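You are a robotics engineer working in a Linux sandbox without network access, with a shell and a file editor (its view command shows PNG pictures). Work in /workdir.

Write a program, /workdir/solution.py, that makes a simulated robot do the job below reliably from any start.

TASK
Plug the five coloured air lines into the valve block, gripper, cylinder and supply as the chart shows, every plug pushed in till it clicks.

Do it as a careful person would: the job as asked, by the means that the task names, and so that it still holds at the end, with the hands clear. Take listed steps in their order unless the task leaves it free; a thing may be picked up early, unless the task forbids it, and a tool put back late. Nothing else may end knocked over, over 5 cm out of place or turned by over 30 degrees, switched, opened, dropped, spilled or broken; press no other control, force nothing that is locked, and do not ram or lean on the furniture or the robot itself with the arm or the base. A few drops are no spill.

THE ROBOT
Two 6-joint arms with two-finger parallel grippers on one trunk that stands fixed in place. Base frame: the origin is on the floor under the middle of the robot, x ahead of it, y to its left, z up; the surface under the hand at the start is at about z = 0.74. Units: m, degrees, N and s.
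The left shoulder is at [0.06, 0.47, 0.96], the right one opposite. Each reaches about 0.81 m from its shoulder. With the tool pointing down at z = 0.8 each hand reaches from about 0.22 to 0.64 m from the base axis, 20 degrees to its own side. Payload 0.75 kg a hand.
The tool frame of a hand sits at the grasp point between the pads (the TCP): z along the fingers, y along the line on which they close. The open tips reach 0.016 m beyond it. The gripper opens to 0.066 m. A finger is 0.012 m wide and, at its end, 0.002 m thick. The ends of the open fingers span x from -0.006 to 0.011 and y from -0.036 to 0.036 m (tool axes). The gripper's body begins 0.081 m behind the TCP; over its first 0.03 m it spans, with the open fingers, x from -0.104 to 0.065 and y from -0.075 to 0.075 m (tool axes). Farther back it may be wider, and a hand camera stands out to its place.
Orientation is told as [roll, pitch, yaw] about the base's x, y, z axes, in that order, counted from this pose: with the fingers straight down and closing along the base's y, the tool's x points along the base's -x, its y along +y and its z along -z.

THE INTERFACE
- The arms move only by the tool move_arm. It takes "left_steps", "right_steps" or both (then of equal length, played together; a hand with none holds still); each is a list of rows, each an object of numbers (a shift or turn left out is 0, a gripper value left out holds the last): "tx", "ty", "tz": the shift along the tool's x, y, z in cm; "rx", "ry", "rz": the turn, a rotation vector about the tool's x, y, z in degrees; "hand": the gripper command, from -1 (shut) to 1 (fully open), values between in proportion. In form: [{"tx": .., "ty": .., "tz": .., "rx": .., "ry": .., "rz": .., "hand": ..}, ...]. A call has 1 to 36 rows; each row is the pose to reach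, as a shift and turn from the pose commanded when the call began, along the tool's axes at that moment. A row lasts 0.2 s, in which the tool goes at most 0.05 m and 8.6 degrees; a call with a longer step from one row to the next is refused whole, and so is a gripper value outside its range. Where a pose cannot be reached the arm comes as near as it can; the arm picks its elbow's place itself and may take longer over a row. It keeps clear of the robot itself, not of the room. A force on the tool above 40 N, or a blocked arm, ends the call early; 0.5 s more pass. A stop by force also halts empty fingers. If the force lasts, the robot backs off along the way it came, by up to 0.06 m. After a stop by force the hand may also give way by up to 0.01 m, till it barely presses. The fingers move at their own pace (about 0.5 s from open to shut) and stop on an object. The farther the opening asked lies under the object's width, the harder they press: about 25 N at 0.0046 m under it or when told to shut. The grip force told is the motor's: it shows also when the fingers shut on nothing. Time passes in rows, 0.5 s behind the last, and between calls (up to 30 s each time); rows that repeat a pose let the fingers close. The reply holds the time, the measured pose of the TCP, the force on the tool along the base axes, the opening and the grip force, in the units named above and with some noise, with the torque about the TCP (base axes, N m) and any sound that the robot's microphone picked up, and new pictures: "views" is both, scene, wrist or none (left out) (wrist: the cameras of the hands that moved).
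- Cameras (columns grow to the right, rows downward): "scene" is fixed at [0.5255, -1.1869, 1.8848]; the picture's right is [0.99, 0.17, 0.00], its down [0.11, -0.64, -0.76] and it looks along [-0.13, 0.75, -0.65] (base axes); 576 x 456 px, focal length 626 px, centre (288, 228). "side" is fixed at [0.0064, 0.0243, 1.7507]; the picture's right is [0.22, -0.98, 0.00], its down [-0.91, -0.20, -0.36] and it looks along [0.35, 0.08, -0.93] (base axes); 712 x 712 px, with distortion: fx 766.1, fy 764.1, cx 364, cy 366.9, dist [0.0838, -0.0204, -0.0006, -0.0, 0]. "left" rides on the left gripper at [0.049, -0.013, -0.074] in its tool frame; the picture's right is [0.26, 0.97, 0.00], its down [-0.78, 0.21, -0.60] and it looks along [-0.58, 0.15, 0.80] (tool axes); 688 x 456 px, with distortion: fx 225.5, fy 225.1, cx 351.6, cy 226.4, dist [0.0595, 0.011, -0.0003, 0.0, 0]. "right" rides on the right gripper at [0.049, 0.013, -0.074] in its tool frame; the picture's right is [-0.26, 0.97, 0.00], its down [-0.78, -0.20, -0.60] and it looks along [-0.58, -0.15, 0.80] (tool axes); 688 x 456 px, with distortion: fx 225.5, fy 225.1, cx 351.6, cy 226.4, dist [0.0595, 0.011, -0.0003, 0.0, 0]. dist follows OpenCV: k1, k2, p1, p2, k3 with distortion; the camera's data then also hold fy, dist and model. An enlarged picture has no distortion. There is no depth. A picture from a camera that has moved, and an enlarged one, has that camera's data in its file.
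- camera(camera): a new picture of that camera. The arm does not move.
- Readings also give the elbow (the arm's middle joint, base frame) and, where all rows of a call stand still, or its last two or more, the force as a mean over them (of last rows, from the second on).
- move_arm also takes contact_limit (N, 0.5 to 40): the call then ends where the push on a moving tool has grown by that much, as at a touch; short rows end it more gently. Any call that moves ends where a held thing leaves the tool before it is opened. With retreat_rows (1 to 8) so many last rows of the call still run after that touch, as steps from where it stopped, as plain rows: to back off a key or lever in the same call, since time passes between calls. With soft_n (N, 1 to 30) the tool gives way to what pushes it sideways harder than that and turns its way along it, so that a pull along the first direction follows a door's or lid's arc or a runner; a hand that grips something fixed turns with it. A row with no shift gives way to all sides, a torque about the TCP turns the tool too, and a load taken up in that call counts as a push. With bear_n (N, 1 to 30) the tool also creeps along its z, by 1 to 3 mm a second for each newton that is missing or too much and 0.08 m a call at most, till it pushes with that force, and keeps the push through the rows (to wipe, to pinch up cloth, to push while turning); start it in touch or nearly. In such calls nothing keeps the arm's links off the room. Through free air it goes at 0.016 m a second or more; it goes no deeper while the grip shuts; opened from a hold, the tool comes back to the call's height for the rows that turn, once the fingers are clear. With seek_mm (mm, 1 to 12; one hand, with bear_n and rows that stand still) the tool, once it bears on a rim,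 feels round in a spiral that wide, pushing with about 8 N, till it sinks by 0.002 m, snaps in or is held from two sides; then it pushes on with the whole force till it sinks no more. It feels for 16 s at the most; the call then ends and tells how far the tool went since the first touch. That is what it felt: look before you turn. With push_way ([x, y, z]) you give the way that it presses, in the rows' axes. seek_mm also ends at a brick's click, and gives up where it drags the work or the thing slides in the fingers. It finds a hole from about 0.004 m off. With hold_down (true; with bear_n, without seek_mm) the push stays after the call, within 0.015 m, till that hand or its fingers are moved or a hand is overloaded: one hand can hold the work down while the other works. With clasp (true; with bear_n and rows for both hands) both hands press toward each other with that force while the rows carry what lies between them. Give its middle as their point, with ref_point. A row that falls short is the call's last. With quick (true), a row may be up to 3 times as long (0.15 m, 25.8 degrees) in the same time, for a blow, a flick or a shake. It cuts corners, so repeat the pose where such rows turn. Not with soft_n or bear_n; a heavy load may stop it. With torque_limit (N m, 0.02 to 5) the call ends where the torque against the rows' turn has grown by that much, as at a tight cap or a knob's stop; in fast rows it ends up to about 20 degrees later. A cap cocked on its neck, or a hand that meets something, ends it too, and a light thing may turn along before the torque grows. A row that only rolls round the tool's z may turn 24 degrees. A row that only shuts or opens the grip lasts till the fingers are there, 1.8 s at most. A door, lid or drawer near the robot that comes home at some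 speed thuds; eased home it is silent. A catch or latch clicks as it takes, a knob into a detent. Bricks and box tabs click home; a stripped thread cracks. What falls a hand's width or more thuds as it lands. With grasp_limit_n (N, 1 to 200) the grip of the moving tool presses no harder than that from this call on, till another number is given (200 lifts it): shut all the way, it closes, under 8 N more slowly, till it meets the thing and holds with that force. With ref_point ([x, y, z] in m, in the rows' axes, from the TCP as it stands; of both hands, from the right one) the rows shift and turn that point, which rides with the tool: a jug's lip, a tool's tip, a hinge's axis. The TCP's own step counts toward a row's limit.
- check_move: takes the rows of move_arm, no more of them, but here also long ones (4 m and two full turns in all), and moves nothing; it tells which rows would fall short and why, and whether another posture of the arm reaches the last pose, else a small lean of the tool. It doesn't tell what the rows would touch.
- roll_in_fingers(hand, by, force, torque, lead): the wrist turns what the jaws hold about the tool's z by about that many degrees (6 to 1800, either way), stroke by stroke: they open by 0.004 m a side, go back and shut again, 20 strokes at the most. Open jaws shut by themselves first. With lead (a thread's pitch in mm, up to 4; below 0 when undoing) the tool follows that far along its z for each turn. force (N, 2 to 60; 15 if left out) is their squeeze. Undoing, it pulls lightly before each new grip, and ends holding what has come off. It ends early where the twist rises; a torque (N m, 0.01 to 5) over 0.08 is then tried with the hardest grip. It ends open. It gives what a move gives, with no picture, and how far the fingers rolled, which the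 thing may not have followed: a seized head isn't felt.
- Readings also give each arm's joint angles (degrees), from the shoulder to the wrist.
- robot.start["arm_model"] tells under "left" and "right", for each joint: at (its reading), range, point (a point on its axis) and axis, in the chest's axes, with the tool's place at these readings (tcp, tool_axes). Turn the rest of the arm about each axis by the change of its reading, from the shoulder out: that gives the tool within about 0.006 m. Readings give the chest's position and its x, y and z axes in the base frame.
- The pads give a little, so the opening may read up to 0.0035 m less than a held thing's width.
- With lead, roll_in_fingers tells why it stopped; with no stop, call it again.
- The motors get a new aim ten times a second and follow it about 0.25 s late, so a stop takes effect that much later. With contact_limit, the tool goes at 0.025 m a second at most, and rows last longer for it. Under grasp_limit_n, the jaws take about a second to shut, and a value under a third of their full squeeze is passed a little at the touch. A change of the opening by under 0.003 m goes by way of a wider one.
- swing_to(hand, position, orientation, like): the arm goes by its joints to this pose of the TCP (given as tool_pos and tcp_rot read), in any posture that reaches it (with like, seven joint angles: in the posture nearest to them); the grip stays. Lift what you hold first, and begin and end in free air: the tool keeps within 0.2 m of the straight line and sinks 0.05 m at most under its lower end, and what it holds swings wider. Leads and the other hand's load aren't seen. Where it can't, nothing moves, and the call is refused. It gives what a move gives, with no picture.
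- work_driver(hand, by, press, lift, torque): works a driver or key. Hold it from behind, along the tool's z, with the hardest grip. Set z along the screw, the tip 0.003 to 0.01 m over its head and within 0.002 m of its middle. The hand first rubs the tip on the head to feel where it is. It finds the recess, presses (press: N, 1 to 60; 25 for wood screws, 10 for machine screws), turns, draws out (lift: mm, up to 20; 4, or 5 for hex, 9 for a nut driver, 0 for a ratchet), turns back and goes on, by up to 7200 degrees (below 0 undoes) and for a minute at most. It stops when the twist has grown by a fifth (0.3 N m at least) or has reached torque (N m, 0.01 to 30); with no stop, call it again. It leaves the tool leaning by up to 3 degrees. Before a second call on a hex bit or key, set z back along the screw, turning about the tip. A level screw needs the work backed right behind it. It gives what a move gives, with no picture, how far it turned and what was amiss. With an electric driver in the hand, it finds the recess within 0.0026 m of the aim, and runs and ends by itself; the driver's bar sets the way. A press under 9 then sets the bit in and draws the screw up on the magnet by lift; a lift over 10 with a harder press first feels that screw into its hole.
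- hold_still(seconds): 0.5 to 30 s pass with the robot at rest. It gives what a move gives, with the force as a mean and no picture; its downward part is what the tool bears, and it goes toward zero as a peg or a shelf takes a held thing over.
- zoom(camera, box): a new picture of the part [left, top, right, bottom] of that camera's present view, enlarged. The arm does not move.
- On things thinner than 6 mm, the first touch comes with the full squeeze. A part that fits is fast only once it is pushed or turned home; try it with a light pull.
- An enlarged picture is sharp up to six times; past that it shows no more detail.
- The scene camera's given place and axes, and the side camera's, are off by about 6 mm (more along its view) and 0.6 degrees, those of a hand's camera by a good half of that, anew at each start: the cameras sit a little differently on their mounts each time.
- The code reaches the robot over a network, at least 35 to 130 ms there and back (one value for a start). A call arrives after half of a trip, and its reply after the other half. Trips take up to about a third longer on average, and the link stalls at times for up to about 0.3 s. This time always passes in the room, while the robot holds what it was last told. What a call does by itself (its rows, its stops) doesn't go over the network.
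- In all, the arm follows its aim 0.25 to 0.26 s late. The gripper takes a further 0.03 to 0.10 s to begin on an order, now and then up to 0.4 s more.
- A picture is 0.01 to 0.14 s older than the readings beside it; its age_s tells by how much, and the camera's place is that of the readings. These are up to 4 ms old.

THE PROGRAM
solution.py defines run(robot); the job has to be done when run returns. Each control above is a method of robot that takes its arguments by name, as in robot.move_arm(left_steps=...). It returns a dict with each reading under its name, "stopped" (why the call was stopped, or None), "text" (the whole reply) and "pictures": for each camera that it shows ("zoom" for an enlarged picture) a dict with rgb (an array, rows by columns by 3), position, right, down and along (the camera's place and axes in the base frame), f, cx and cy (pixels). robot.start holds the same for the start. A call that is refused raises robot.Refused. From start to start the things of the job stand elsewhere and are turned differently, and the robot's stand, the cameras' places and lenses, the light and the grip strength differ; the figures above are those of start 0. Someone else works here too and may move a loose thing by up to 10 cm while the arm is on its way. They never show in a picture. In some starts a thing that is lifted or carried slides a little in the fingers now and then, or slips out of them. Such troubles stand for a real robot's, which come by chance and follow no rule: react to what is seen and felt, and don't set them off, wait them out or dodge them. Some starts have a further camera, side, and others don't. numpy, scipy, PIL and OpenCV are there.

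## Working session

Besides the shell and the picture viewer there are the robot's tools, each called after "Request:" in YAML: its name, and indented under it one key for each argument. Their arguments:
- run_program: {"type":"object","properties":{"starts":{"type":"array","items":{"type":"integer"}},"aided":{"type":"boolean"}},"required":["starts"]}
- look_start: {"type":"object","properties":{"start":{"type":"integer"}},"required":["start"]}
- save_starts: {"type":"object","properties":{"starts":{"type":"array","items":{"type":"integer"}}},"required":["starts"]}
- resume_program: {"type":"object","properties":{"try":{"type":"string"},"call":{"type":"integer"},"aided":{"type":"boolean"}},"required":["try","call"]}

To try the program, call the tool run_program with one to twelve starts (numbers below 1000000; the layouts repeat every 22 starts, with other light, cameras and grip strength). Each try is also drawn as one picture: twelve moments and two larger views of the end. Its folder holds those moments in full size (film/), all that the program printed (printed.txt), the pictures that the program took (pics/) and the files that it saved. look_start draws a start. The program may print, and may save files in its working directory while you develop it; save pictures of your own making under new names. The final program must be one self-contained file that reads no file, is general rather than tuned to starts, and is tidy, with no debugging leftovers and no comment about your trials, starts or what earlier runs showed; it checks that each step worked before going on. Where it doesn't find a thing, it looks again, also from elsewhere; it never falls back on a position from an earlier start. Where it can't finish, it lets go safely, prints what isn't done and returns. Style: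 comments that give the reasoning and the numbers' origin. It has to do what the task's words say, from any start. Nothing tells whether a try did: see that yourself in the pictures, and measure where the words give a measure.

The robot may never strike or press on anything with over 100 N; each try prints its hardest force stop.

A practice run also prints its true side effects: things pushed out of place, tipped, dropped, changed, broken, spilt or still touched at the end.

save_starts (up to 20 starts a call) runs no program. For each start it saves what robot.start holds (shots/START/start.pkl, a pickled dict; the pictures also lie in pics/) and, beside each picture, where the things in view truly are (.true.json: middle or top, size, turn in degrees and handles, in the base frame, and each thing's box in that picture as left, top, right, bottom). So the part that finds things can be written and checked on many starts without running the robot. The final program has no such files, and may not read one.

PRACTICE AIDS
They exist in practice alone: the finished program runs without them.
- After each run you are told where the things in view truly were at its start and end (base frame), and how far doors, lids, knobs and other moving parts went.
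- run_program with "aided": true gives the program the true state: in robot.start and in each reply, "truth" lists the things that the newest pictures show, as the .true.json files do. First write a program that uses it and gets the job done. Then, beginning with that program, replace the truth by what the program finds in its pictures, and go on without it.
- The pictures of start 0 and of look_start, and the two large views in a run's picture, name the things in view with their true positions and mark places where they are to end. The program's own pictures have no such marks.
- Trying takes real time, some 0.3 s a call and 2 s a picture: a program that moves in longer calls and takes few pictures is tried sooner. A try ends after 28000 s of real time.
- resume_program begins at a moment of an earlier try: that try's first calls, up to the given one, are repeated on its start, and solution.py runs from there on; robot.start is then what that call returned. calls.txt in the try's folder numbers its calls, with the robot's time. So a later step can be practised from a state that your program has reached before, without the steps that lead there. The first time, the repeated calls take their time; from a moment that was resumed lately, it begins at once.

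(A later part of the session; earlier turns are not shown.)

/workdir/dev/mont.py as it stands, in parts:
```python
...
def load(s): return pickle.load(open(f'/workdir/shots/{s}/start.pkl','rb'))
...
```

```bash
cd /workdir && cat src/40_plugs.py src/45_room.py src/50_scene.py
```

```text
HUES = {"red": (0, 10), "yellow": (52, 6), "green": (130, 25), "blue": (215, 15)}    # middle, half width
NOSE = 0.0225       # from a plug's middle to the end of its nipple


def coloured(view, colour):
    """An image that is 1 where the picture has this line's colour."""
    if colour == "black":
        light = view.rgb.max(2) / np.percentile(view.rgb.max(2), 90)
        return (ramp(light, 0.62, 0.3) * ramp(saturation(view.rgb), 0.3, 0.15)).astype(np.float32)
    return (hue_near(view.rgb, *HUES[colour]) * ramp(saturation(view.rgb), 0.1, 0.6)).astype(np.float32)


def turned(profile, sides):
    """Corners of a solid round the x axis, from (x, distance of its flats from the axis) pairs."""
    angle = 2 * math.pi * (np.arange(sides) + 0.5) / sides
    ring = np.column_stack([0 * angle, np.sin(angle), np.cos(angle)]) / math.cos(math.pi / sides)
    return np.vstack([ring * radius + [x, 0, 0] for x, radius in profile])


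def plug_axes(state):
    """A plug's state is its middle, then yaw, pitch (nose down) and roll."""
    return rz(state[3]) @ ry(state[4]) @ rx(state[5])


# The coloured parts of a plug, about its middle: the eight-sided body and the sleeve of the hose.
BODY = turned([(-0.0139, 0.0062), (-0.0132, 0.0069), (0.0078, 0.0069), (0.0085, 0.0062)], 8)
SLEEVE = turned([(-0.0225, 0.0025), (-0.0139, 0.0038)], 12)
STEEL = turned([(0.0085, 0.0055), (0.0135, 0.0055)], 12), turned([(0.0135, 0.0028), (0.021, 0.0026), (NOSE, 0.001)], 12)


def plug_parts(state, parts=(BODY, SLEEVE)):
    return [state[:3] + part @ plug_axes(state).T for part in parts]


def plug_likeness(view, image, states):
    """How much the picture looks like a lying plug at each (x, y, yaw): about 1 for a plain one.

    Its body and sleeve must have the colour, some curve behind them too, and what is beside and
    before the body must not. Hidden spots tell nothing either way."""
    def spots(points):
        points = np.array(points, float) / 1000
        flat = (points[..., 0] + 1j * points[..., 1]).ravel() * np.exp(1j * states[:, 2:]) + states[:, :1] + 1j * states[:, 1:2]
        pixels = view.project(np.stack([flat.real, flat.imag, 0 * flat.real + LYING_Z + points[..., 2].ravel()], -1))
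        seen = sample(view.seen, pixels)
        return (sample(image, pixels) * seen + 0.35 * (1 - seen)).reshape(len(states), *points.shape[:-1])

    body = spots([(x, y, 0) for x in (-12, -7, -2, 2, 6) for y in (-5, 0, 5)]).mean(1)
    sleeve = spots([(x, 0, 0) for x in (-18, -21, -24)]).mean(1)
    hose = spots([[(-24 - d, bend * d * d, -0.12 * d) for d in range(4, 37, 4)]
                  for bend in np.linspace(-0.02, 0.02, 15)]).mean(2).max(1)
    beside = spots([(x, y, 0) for x in (-22, -12, -3, 6) for y in (-10.5, 10.5)]).mean(1)
    before = spots([(x, y, 0) for x in (15, 19) for y in (-3, 0, 3)]).mean(1)
    return (body + 0.3 * sleeve + 0.3 * hose - 0.7 * beside - 0.5 * before) / 1.6


def plug_near(view, image, middle, reach, yaws):
    """The lying plug that is most plainly within reach of a point: its state and likeness."""
    shifts = np.linspace(-reach, reach, 1 + 2 * round(reach / 0.002))
    states = np.array(list(itertools.product(middle[0] + shifts, middle[1] + shifts, yaws)))
    likeness = plug_likeness(view, image, states)
    x, y, yaw = states[likeness.argmax()]
    states = np.array(list(itertools.product(x + np.linspace(-0.002, 0.002, 5), y + np.linspace(-0.002, 0.002, 5),
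                                             yaw + np.radians([-10, -5, 0, 5, 10]))))
    likeness = plug_likeness(view, image, states)
    x, y, yaw = states[likeness > likeness.max() - 0.015].mean(0)
    return np.array([x, y, LYING_Z, yaw, 0, 0]), likeness.max()

# The units as boxes, in mm: from and to, behind the mouths, along the row and over the table.
UNITS = np.array([
    [3, 70, -29, 29, 0, 6], [9, 56, -21, 21, 0, 71], [8, 60, -21, 21, 71, 130],     # supply and gauge
    [3, 70, 47, 154, 0, 6], [9, 56, 56, 146, 0, 71], [20, 44, 72, 129, 71, 112],    # gripper and jaws
    [3, 70, 173, 410, 0, 6], [9, 56, 183, 401, 0, 71],                              # valve block
    [14, 52, 197, 260, 71, 98], [14, 52, 323, 386, 71, 98],                         # its coils and buttons
    [3, 70, 441, 592, 0, 6], [8, 58, 446, 587, 0, 75], [24, 42, 587, 620, 30, 50],  # cylinder and rod
] + [[0, 9, 1000 * along - 9, 1000 * along + 9, 31, 49] for along in ALONG]) / 1000
# Where the hand has no business: the chart behind the units, and the next bench.
BEYOND = np.array([[105, 400, -300, 900, 0, 300], [-400, 400, 800, 1200, 0, 300]]) / 1000


def lattice(x, y, z, gap=0.013):
    """Points on the faces of a box, given in mm."""
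    axes = [np.linspace(a / 1000, b / 1000, 2 + int((b - a) / 1000 / gap)) for a, b in (x, y, z)]
    points = np.stack(np.meshgrid(*axes), -1).reshape(-1, 3)
    return points[((points == points.min(0)) | (points == points.max(0))).any(1)]


@functools.lru_cache(None)
def hand_points(width, own):
    """Points on the fingers and on the rest of the gripper, in the tool frame."""
    fingers = []
    for side in (1, -1):
        corners = finger(width, side)
        for share in np.linspace(0, 1, 9):
            level = (1 - share) * corners[:4] + share * corners[4:]
            fingers += [level, (level[::2] + level[1::2]) / 2]
    half = 500 * width
    rest = [lattice((-28, 28), (half + 8, half + 29), (-74, -48)),      # knuckles
            lattice((-28, 28), (-half - 29, -half - 8), (-74, -48)),
            lattice((-19, 19), (-75, 75), (-95, -74)),                  # rail
            lattice((-42, 25), (-30, 30), (-110, -85), 0.02),           # motor
            lattice((-118, -62), (-25, 25), (-112, -88), 0.02),         # housing in front
            lattice((38, 64), (-13 * own - 12, -13 * own + 12), (-85, -73), 0.02)]    # camera
    return np.vstack(fingers), np.vstack(rest)


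class Room:
    """What the hand must not touch: the units, and the plugs that are in."""

    def __init__(self, row):
        self.row = row
        self.seated = set()

    def boxes(self):
        plugs = [[-0.04, 0, PORTS[port] - 0.008, PORTS[port] + 0.008, 0.032, 0.048] for port in self.seated]
        return np.vstack([UNITS, np.reshape(plugs, (-1, 6))])

    def solids(self):
        return [self.row.world(np.array([[x, -along, z] for x in b[:2] for along in b[2:4] for z in b[4:]]))
                for b in self.boxes()]

    def clearance(self, arm, p, R, width):
        """The hand's least distance from all that; only the fingers may come near the table."""
        fingers, rest = hand_points(round(width, 3), arm.own)
        points = self.row.local(np.vstack([fingers, rest]) @ R.T + p) * [1, -1, 1]
        boxes = np.vstack([self.boxes(), BEYOND])
        low, high = boxes[:, ::2], boxes[:, 1::2]
        near = np.maximum(low - points.max(0), points.min(0) - high).max(1) < 0.03
        outside = np.maximum(np.maximum(low[near] - points[:, None], points[:, None] - high[near]), 0)
        return min(math.sqrt((outside ** 2).sum(2).min(initial=0.03 ** 2)), points[len(fingers):, 2].min() - 0.015)

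CELL = 0.002
HOSE = 0.43         # from sleeve to sleeve
HOSE_Z = TABLE + 0.0025


class End:
    """One end of a line: in a port, lying (state), or out of sight (neither)."""

    def __init__(self, colour, place, state=None, port=None):
        self.colour, self.place, self.state, self.port = colour, np.array(place[:2]), state, port
        self.hose = self.other = None    # its hose from here on, a point every 5 mm, and the other end


class Scene:
    """The plugs and hoses on the table, from pictures taken high above it."""

    def __init__(self, views, room):
        self.views, self.room = views, room
        self.corner = room.row.origin[:2] + [-0.42, -0.84]
        cells = np.stack(np.mgrid[:240, :570], -1)
        self.grid = np.dstack([self.corner + CELL * cells, np.full(cells.shape[:2], HOSE_Z)])
        # Each cell is read in the picture that shows it from most nearly above, away from any border.
        pixels, merits = [], []
        for view in views:
            view.seen = view.seen * uncovered(view, room.solids(), 0.0003)
            inside = cv2.distanceTransform(np.pad(view.seen, 1).astype(np.uint8), cv2.DIST_L2, 3)[1:-1, 1:-1]
            pixels.append(view.project(self.grid))
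            merits.append(sample(ramp(inside, 0, 40) ** 0.5, pixels[-1]) * unit(view.place - self.grid)[..., 2])
        self.source, self.known = np.argmax(merits, 0), np.max(merits, 0) > 0.05
        laid = lambda images: np.choose(self.source, [sample(i, p) for i, p in zip(images, pixels)]) * self.known
        self.images = {colour: [coloured(view, colour) for view in views] for colour in LINES}
        self.maps = {colour: laid(images) for colour, images in self.images.items()}
        self.busy = np.maximum(np.max(list(self.maps.values()), 0), ~self.known)
        bare = (self.busy < 0.4) & (laid([saturation(view.rgb) for view in views]) < 0.2)
        self.space = ndimage.distance_transform_edt(bare) * CELL    # to whatever is not bare table
        self.ends = {colour: self.find_line(colour) for colour in LINES}

    def cell(self, points):
        cells = np.round((np.asarray(points)[..., :2] - self.corner) / CELL).astype(int)
        return tuple(np.moveaxis(np.clip(cells, 0, np.array(self.known.shape) - 1), -1, 0))

    def find_plugs(self, colour):
        """Lying plugs of a colour, the plainest first. They are where the colour is thickest."""
        thick = ndimage.gaussian_filter(self.maps[colour], 0.005 / CELL)
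        thick[ndimage.uniform_filter(self.maps[colour], 25) > 0.4] = 0    # floor and the like
        peaks = np.argwhere((thick == ndimage.maximum_filter(thick, 9)) & (thick > 0.47))
        found = []
        for cell in sorted(map(tuple, peaks), key=lambda cell: -thick[cell])[:25]:
            k = self.source[cell]
            found.append(plug_near(self.views[k], self.images[colour][k], self.grid[cell], 0.008, np.radians(np.arange(0, 360, 15))))
        plugs = []
        for state, likeness in sorted(found, key=lambda plug: -plug[1]):
            if likeness > 0.55 and all(np.linalg.norm(state[:2] - other[:2]) > 0.012 for other in plugs):
                plugs.append(state)
        self.dbg = getattr(self, "dbg", {}); self.dbg[colour] = sorted([round(float(f[1]), 2) for f in found])[::-1][:4]
        return plugs

    def find_line(self, colour):
        row = self.room.row
        ends = [End(colour, row.mouth(port) - 0.036 * row.axes[:, 0], port=port)
                for port in LINES[colour] if port in self.room.seated]
        ends += [End(colour, state, state) for state in (self.find_plugs(colour) if len(ends) < 2 else [])]
        ends = ends[:2]
        if not ends:
            return ends
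        # The hose is the cheapest way along the colour; where it is covered, a way costs little more.
        strength = ndimage.gaussian_filter(self.maps[colour], 0.8) * (ndimage.uniform_filter(self.maps[colour], 13) < 0.6)
        cost = (1 / (0.03 + np.maximum(strength ** 2, 0.1 * self.busy))).ravel()
        index = np.arange(cost.size).reshape(strength.shape)
        steps = [(index[:-1], index[1:], 1), (index[:, :-1], index[:, 1:], 1),
                 (index[:-1, :-1], index[1:, 1:], 1.414), (index[:-1, 1:], index[1:, :-1], 1.414)]
        a, b = (np.concatenate([step[k].ravel() for step in steps]) for k in (0, 1))
        length = np.concatenate([np.full(step[0].size, step[2]) for step in steps])
        graph = sparse.csr_matrix((length * (cost[a] + cost[b]) / 2, (a, b)), (cost.size,) * 2)
        total, before = dijkstra(graph, directed=False, indices=index[self.tail(ends[0])], return_predecessors=True)
        if len(ends) == 2:
            way = [index[self.tail(ends[1])]]
        else:
            way = [np.where((strength.ravel() > 0.6) & (total < 3 * HOSE / CELL), total, 0).argmax()]
            ends.append(End(colour, self.grid.reshape(-1, 3)[way[0]]))
        while before[way[-1]] >= 0:
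            way.append(before[way[-1]])
        points = ndimage.gaussian_filter1d(self.grid.reshape(-1, 3)[way[::-1], :2], 1.5, axis=0, mode="nearest")
        walked = np.append(0, np.cumsum(np.linalg.norm(np.diff(points, axis=0), axis=1)))
        hose = np.column_stack([np.interp(np.arange(0, walked[-1] + 0.002, 0.005), walked, points[:, k]) for k in (0, 1)])
        ends[0].hose, ends[0].other, ends[1].hose, ends[1].other = hose, ends[1], hose[::-1], ends[0]
        return ends

    def tail(self, end):
        """The cell in which the hose is seen to leave an end."""
        if end.state is not None:
            return self.cell(end.state[:3] - 0.024 * plug_axes(end.state)[:, 0])
        raised = np.append(end.place, PORT_Z)
        view = self.views[self.source[self.cell(raised - [0.02, 0, 0])]]
        return self.cell(view.on_level(view.project(raised - [0.006, 0, 0]), HOSE_Z))
```

```bash
cd /workdir && cat dev/lib.py dev/logger.py dev/c1.py dev/s1.py dev/h1.py solution.py; ls runs; ls runs/011_start2 | head -30
```

```text
"""exec all src parts into this namespace"""
import glob,sys
sys.path.insert(0,'/workdir/dev')
for _f in sorted(glob.glob('/workdir/src/*.py')): exec(compile(open(_f).read(),_f,'exec'))
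from logger import read
def save(name,im):
    cv2.imwrite('/workdir/v/'+name+'.png',np.clip(im,0,255).astype(np.uint8)[...,::-1] if im.ndim==3 else np.clip(im,0,255).astype(np.uint8))
def tile(ims,cols,w=None):
    ims=[np.clip(i,0,255).astype(np.uint8) for i in ims]; ims=[np.dstack([i]*3) if i.ndim==2 else i for i in ims]
    if w: ims=[cv2.resize(i,(w,round(i.shape[0]*w/i.shape[1])),interpolation=cv2.INTER_AREA if w<i.shape[1] else cv2.INTER_CUBIC) for i in ims]
    H=max(i.shape[0] for i in ims);W=max(i.shape[1] for i in ims)
    ims=[cv2.copyMakeBorder(i,0,H-i.shape[0],0,W-i.shape[1],cv2.BORDER_CONSTANT) for i in ims]
    ims+=[np.zeros((H,W,3),np.uint8)]*(-len(ims)%cols)
    return np.vstack([np.hstack(ims[i:i+cols]) for i in range(0,len(ims),cols)])
np.set_printoptions(precision=2,suppress=True,linewidth=170)
class Fake:
    def __init__(s,start): s.start=start; s.pic=None
    def zoom(s,**kw): return {'pictures':{'zoom':s.pic}}
def replay(run):
    """arms and the list of (arm, view, note) of a logged run"""
    L=read('/workdir/runs/'+run); fk=Fake(L[0][2]); A={h:Arm(fk,h) for h in('left','right')}; out=[]
    for n,kw,r in L:
        if n=='zoom': fk.pic=r['pictures']['zoom']; tr=r.get('truth')
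        if n=='note:look':
            a=A[kw['h']]; a.width=kw['width']; v=a.look([0,0,1,1]); v.what=kw['what']; v.arm=a; v.truth=tr; v.width=kw['width']; out.append(v)
    return A,out,L
def repose(v):
    a=v.arm; v.place,v.axes=a.camera(v.joints); v.tool=p,R=a.pose(v.joints); v.seen=uncovered(v,[finger(v.width,s)@R.T+p for s in(1,-1)])
def draw(v,solids,im=None,col=(255,0,255)):
    im=np.ascontiguousarray(v.rgb.copy() if im is None else im)
    for c in solids:
        uv=v.project(c); cv2.polylines(im,[cv2.convexHull(np.round(uv*16).astype(np.int32))],True,col,1,8,4)
    return im
def crop(im,c,w,h=None):
    h=h or w; return cv2.getRectSubPix(np.clip(im,0,255).astype(np.uint8),(w,h),(float(c[0]),float(c[1])))
COL={'red':(255,0,0),'yellow':(200,160,0),'green':(0,170,0),'blue':(0,80,255),'black':(0,0,0)}
def scene_pic(sc,k=2):
    G=cv2.resize(sc.grid,None,fx=k,fy=k); src=cv2.resize(sc.source.astype(np.uint8),None,fx=k,fy=k,interpolation=0)
    im=np.choose(src[...,None],[sample(v.rgb,v.project(G)) for v in sc.views]); im*=0.6+0.4*cv2.resize(sc.known.astype(np.float32),None,fx=k,fy=k)[...,None]
    im=np.ascontiguousarray(im); px=lambda p:np.round((((np.asarray(p)[...,:2]-sc.corner)/CELL+0.5)*k-0.5)[...,::-1]*16).astype(np.int32)
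    for c,E in sc.ends.items():
        if E: cv2.polylines(im,[px(E[0].hose)],False,(255,0,255) if c!='red' else (0,255,255),1,8,4)
        for e in E:
            if e.state is not None:
                cv2.circle(im,tuple(px(e.place)),16*8*k,COL[c],1,16,4); cv2.line(im,tuple(px(e.place)),tuple(px(e.state[:3]+0.03*plug_axes(e.state)[:,0])),(255,0,255),1,16,4)
            elif e.port is None: cv2.circle(im,tuple(px(e.place)),16*4*k,(255,128,0),2,16,4)
    sc.px=px; return im
"""Dev-only proxy that records every call and reply (pictures as PNG bytes)."""
import pickle, cv2, numpy as np, time
class Logged:
    def __init__(s,robot):
        s._r=robot; s.Refused=robot.Refused; s.start=robot.start; s._f=open('log.pkl','wb'); s._put('start',{},robot.start)
    def _put(s,name,kw,res):
        r=dict(res); r.pop('text',None)
        if 'pictures' in r:
            r['pictures']={c:{**p,'rgb':cv2.imencode('.png',p['rgb'],[cv2.IMWRITE_PNG_COMPRESSION,1])[1]} for c,p in r['pictures'].items()}
        pickle.dump((name,kw,r),s._f); s._f.flush()
    def note(s,tag,**kw): pickle.dump(('note:'+tag,kw,{}),s._f); s._f.flush()
    def __getattr__(s,name):
        fn=getattr(s._r,name)
        def call(**kw):
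            res=fn(**kw); s._put(name,kw,res); return res
        return call
def read(path,decode=True):
    out=[]
    with open(path+'/log.pkl','rb') as f:
        while True:
            try: name,kw,r=pickle.load(f)
            except EOFError: break
            if decode:
                for p in r.get('pictures',{}).values(): p['rgb']=cv2.imdecode(p['rgb'],1)
            out.append((name,kw,r))
    return out
from lib import *
import pickle
OUT={}
for s in (2,3,5,11):
    A,V,L=replay(f'011_start{s}'); S={}; row=None
    for h,a in A.items():
        vs=[v for v in V if v.arm is a and v.what in('row','calib')]
        sh=find_fingers(a,vs[:6]); S[a]=[]
        for v in vs:
            repose(v); B=find_bores(v)[:,:2]
            if not len(B): continue
            P=v.on_level(B,PORT_Z)
            if v.what=='row':
                nm=name_bores(P); k=np.array(list(nm)); Q=P[list(nm.values())]
                if row is None: row=Row(Q[:,0].mean(),(Q[:,1]+ALONG[k]).mean(),0)
            else:
                ap=np.linalg.norm(row.mouths[:,None]-P,axis=2); nm={k:ap[k].argmin() for k in range(10) if ap[k].min()<0.018}
            if nm: S[a].append((v,list(nm),B[list(nm.values())])); row,rms=adjust(row,S)
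        print(s,h,f'fing {sh:.2f}',a.dbg[:3]*1e3,np.degrees(a.dbg[3:]),f'rms {rms*1e3:.2f}')
    print('  row',row.state.round(4).tolist())
    for a in A.values(): print('   ',np.degrees(a.errors[:15]),a.errors[15:]*1e3)
    for a in S:
        for v,_,_ in S[a]: v.rgb=v.seen=v.truth=None
        a.robot=None
    OUT[s]=(row.state,[(a.__dict__,[(v.joints,v.f,v.centre,k,p) for v,k,p in S[a]]) for a in S])
pickle.dump(OUT,open('/tmp/c1.pkl','wb'))
from lib import *
import pickle,time
D=pickle.load(open('/tmp/c1.pkl','rb')); ims=[]
for s,(rs,AS) in D.items():
    A,V,L=replay(f'011_start{s}')
    for dd,_ in AS: A[dd['side']].errors=dd['errors']; A[dd['side']].true_mount=dd['true_mount']
    V=[v for v in V if v.what=='survey']
    for v in V: repose(v)
    t=time.time(); sc=Scene(V,Room(Row(*rs))); print(s,round(time.time()-t,1),sc.dbg,[len(E[0].hose)*5 for E in sc.ends.values()]); ims.append(scene_pic(sc)[::-1,::-1])
save('a',tile(ims,2,960))
from lib import *
import pickle
D=pickle.load(open('/tmp/c1.pkl','rb')); ims=[]; SAVE=[]
for s,(rs,AS) in D.items():
    A,V,L=replay(f'011_start{s}')
    for dd,_ in AS: A[dd['side']].errors=dd['errors']; A[dd['side']].true_mount=dd['true_mount']
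    T=[kw['t'] for n,kw,r in L if n=='note:plug']; H=[v for v in V if v.what.startswith('hover')]
    for t,v1,v2 in zip(T,H[::2],H[1::2]):
        col=t['name'].split()[0]; repose(v1);repose(v2)
        S=[(v,coloured(v,col),v.seen) for v in(v1,v2)]; best=None
        for dy in(-30,-15,0,15,30):
            x0=np.array([*t['centre'],math.radians(90*v1.arm.own+dy),0,0])
            x,sh=fit_outline(S,plug_parts,x0,np.array([.004,.004,.003,.2,.05,.05]),(.006,.004,.002,.0015,.001,.001))
            if best is None or sh>best[1]: best=x,sh
        x,sh=best; x,sh=fit_outline(S,plug_parts,x,np.array([.004,.004,.003,.2,.1,.3]),(.0015,.001,.001,.001))
        print(s,v1.arm.side[0],col[:3],f'{sh:.2f}',(x[:3]-t['centre'])*1e3,np.degrees(x[3:]),t['tilt'])
        ims+=[crop(draw(v,plug_parts(x)),v.project(x[:3]),260) for v in(v1,v2)]
        for v in(v1,v2): v.arm=None
        SAVE.append((col,S,x,sh))
pickle.dump(SAVE[::2],open('/tmp/h1.pkl','wb'))
save('a',tile(ims[:48],8,240))
import sys; sys.path.insert(0,'/workdir/dev')
from lib import *
from logger import Logged
d=math.radians; WIDE=[121,0,581,215]
def run(robot):
    robot=Logged(robot); A=[Arm(robot,h) for h in('left','right')]; rng=np.random.default_rng(1)
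    truth={}
    def see(r):
        for t in r.get('truth',[]):
            if 'plug' in t['name']: truth[t['name'],round(t['centre'][1],2)]=t
    see(robot.start)
    def go(a,p,R,**kw):
        q0=a.joints.copy(); aim0=a.aim.copy(); a.swing(np.array(p),R,**kw); robot.note('move',h=a.side,q0=q0,q1=a.joints_for(np.array(p),R),q=a.joints,aim=a.aim)
    def look(a,tag,box=WIDE):
        v=a.look(box); robot.note('look',h=a.side,what=tag,q=v.joints,width=a.width); return v
    def ok(a,p,R):
        q=a.chain.inverse(p,R); return a.chain.stretch(p,R)<0.96 and (q>a.chain.range[:,0]+0.1).all() and (q<a.chain.range[:,1]-0.1).all() and q[4]>0.25
    for a in A: go(a,[0.25,0.45*a.own,1.05],attitude(0,0))
    for a in A:
        m=a.own
        go(a,[0.32,0.14*m,1.04],attitude(-m*d(15),d(36))); v=look(a,'row'); B=find_bores(v,0.85)[:,:2]; P=v.on_level(B,PORT_Z); nm=name_bores(P)
        k=np.array(list(nm)); Q=P[list(nm.values())]; x0=Q[:,0].mean(); y0=(Q[:,1]+ALONG[k]).mean(); print(a.side,len(B),list(nm),round(x0,3),round(y0,3))
        ports=np.c_[0*ALONG+x0,y0-ALONG,0*ALONG+PORT_Z]
        for x,t in((0.385,-10),(0.40,16)):
            go(a,[x,0.22*m,1.09+(t>0)*0.01],attitude(-m*d(15),d(t))); look(a,'survey',[161,0,541,215])
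        n=0
        while n<14:
            p=np.array([x0-rng.uniform(0.07,0.24),m*rng.uniform(-0.05,0.42),rng.uniform(0.87,0.98)]); R=attitude(d(rng.uniform(-95,95)),d(rng.uniform(0,40)),d(rng.uniform(-30,30)))
            if not ok(a,p,R): continue
            v.place,v.axes=a.camera(a.joints_for(p,R)); uv=v.project(ports)
            if (v.holds(uv,30)&(sample(v.seen,uv+[0,25])>0.9)&(unit(ports-v.place)[:,0]>0.45)&(np.linalg.norm(ports-v.place,axis=1)<0.36)).sum()<3: continue
            p0,R0=a.pose(); go(a,p0+[-0.01,0,max(0,0.96-p0[2])],R0) if ok(a,p0+[-0.01,0,max(0,0.96-p0[2])],R0) and p0[2]<0.95 else 0
            go(a,p,R); look(a,'calib'); n+=1
        n=0
        for t in truth.values():
            c=np.array(t['centre'])
            if c[1]*m<0.03 or c[0]>x0-0.03 or n>=4: continue
            yaw=m*d(90); R=attitude(yaw,d(20),m*d(15)*(c[0]>x0-0.08)); fw=rz(yaw)[:,0]
            p1=c-0.10*R[:,2]+0.03*fw+0.03*R[:,1]*m; p2=c-0.065*R[:,2]
            if not(ok(a,p1,R) and ok(a,p2,R)): continue
            go(a,[0.35,0.25*m,0.97],attitude(yaw,d(20)))
            go(a,p1,R); look(a,'hover1',[221,20,481,200]); a.slide(p2,R); look(a,'hover2',[261,80,441,210]); robot.note('plug',t=t); n+=1
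            a.slide(p1,R)
        go(a,[0.25,0.45*m,1.05],attitude(0,0))
003_start0
004_start0
006_start0
007_start0
008_start0
009_start1
009_start10
009_start13
009_start16
009_start19
009_start8
010_start0
011_start11
011_start2
011_start3
011_start5
calls.txt
film
film.png
log.pkl
pics
printed.txt
solution.py
```

View /workdir/start0/pics/000_scene.png

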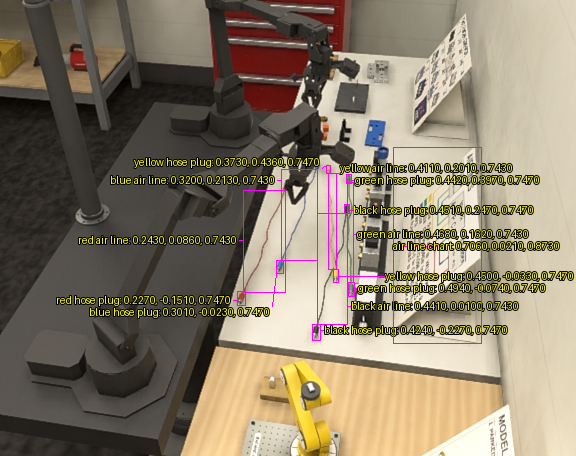

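View /workdir/v/a.png

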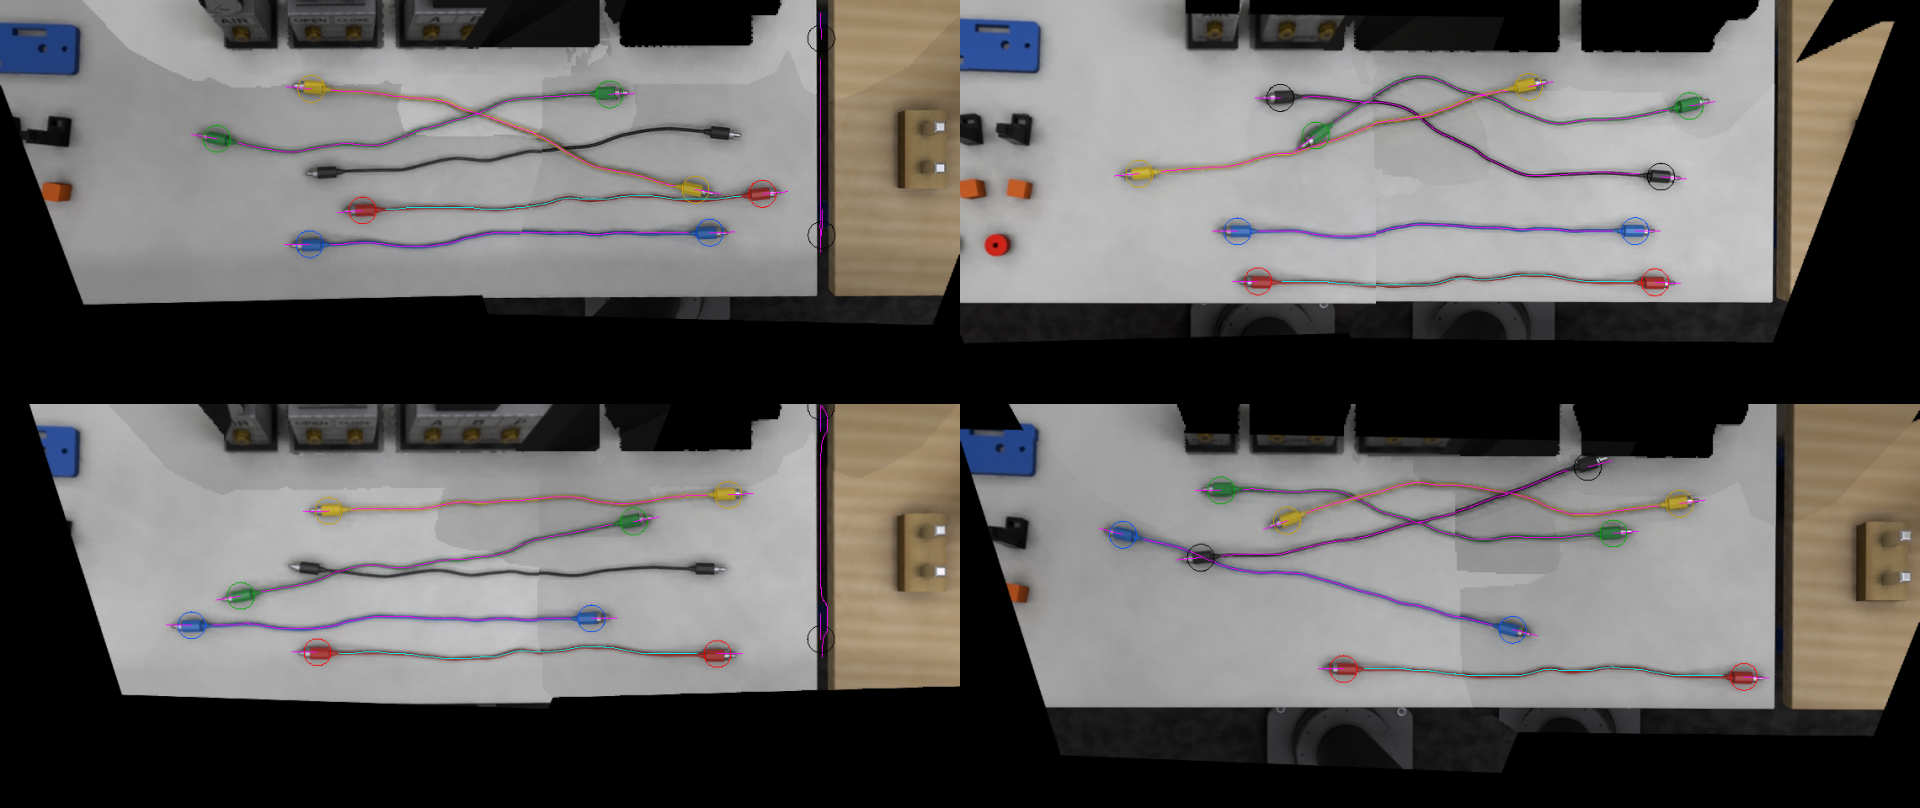

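```bash
cd /workdir && ls runs/008_start0/pics | head -40; cat runs/008_start0/printed.txt | head -40; cat dev/mo.py; python3 -c "
import pickle
s=pickle.load(open('shots/0/start.pkl','rb')); print(s['arm_model']['left']['range'], s['arm_model']['right']['range']); print(s['text'][-300:] if 'text' in s else s.keys())"
```

```text
029_zoom.json
029_zoom.png
033_zoom.json
033_zoom.png
038_zoom.json
038_zoom.png
042_zoom.json
042_zoom.png
047_zoom.json
047_zoom.png
051_zoom.json
051_zoom.png
053_scene.json
053_scene.png
054_zoom.json
054_zoom.png
import sys,cv2,numpy as np
# mo.py out cols width files...
out,cols,w=sys.argv[1],int(sys.argv[2]),int(sys.argv[3]); ims=[]
for f in sys.argv[4:]:
    im=cv2.imread(f); im=cv2.resize(im,(w,round(im.shape[0]*w/im.shape[1])),interpolation=cv2.INTER_AREA if w<im.shape[1] else cv2.INTER_CUBIC)
    cv2.putText(im,f.split('/')[-1][:-4],(4,16),0,0.55,(255,0,255),2); ims.append(im)
rows=[]
for i in range(0,len(ims),cols):
    r=ims[i:i+cols]; h=max(x.shape[0] for x in r)
    r=[cv2.copyMakeBorder(x,0,h-x.shape[0],0,0,cv2.BORDER_CONSTANT) for x in r]
    r+= [np.zeros((h,w,3),np.uint8)]*(cols-len(r)); rows.append(np.hstack(r))
cv2.imwrite(out,np.vstack(rows))
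[[-175.0, 175.0], [-104.0, 70.0], [0.0, 0.0], [2.0, 178.0], [-175.0, 175.0], [-105.0, 126.0], [-175.0, 175.0]] [[-175.0, 175.0], [-104.0, 70.0], [0.0, 0.0], [2.0, 178.0], [-175.0, 175.0], [-105.0, 126.0], [-175.0, 175.0]]
, 1.4, 0.0]
right_ft_torque: [-0.06, 0.02, 0.03]
right_width: 0.0657
right_finger_force: 0.1
right_joint angles: [56.2, 38.1, 0.0, 40.0, 0.0, 102.9, 55.8]
right_elbow: [0.1902, -0.2771, 1.1564]
chest position: [-0.0001, -0.0001, 0.9602]
chest axes: [[1.0, 0.0, 0.0], [0.0, 1.0, 0.0], [0.0, 0.0, 1.0]]
```

```bash
cd /workdir && python3 dev/mo.py v/a.png 4 460 runs/008_start0/pics/0*.png; cat runs/008_start0/solution.py | head -60
```

```text
import sys,os,time; sys.path.insert(0,'/workdir/dev')
from base import *
def run(robot):
    b=Bot2(robot); b.note(robot.start,'start'); h='left'; b.show(h)
    P=np.array([0.5025,0.392,0.782])
    for i in range(4): b.rel(h,[0,-0.002,0]); b.show(h,'y')
    for i in range(2): b.rel(h,[0,0,-0.001]); b.show(h,'z')
    b.zoom(h,[290,150,400,260]); b.p(b.plug('yellow',P))
    for i in range(16):
        b.rel(h,[0.002,0,0]); b.show(h,'x')
        if i%3==2:
            b.zoom(h,[290,150,400,260]); b.p(b.plug('yellow',P))
    b.p(b.last['text'])
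    p=b.cam('scene'); u,v=proj(p,P)[0]; b.zoom('scene',[u-40,v-30,u+20,v+15])
    b.save()
```

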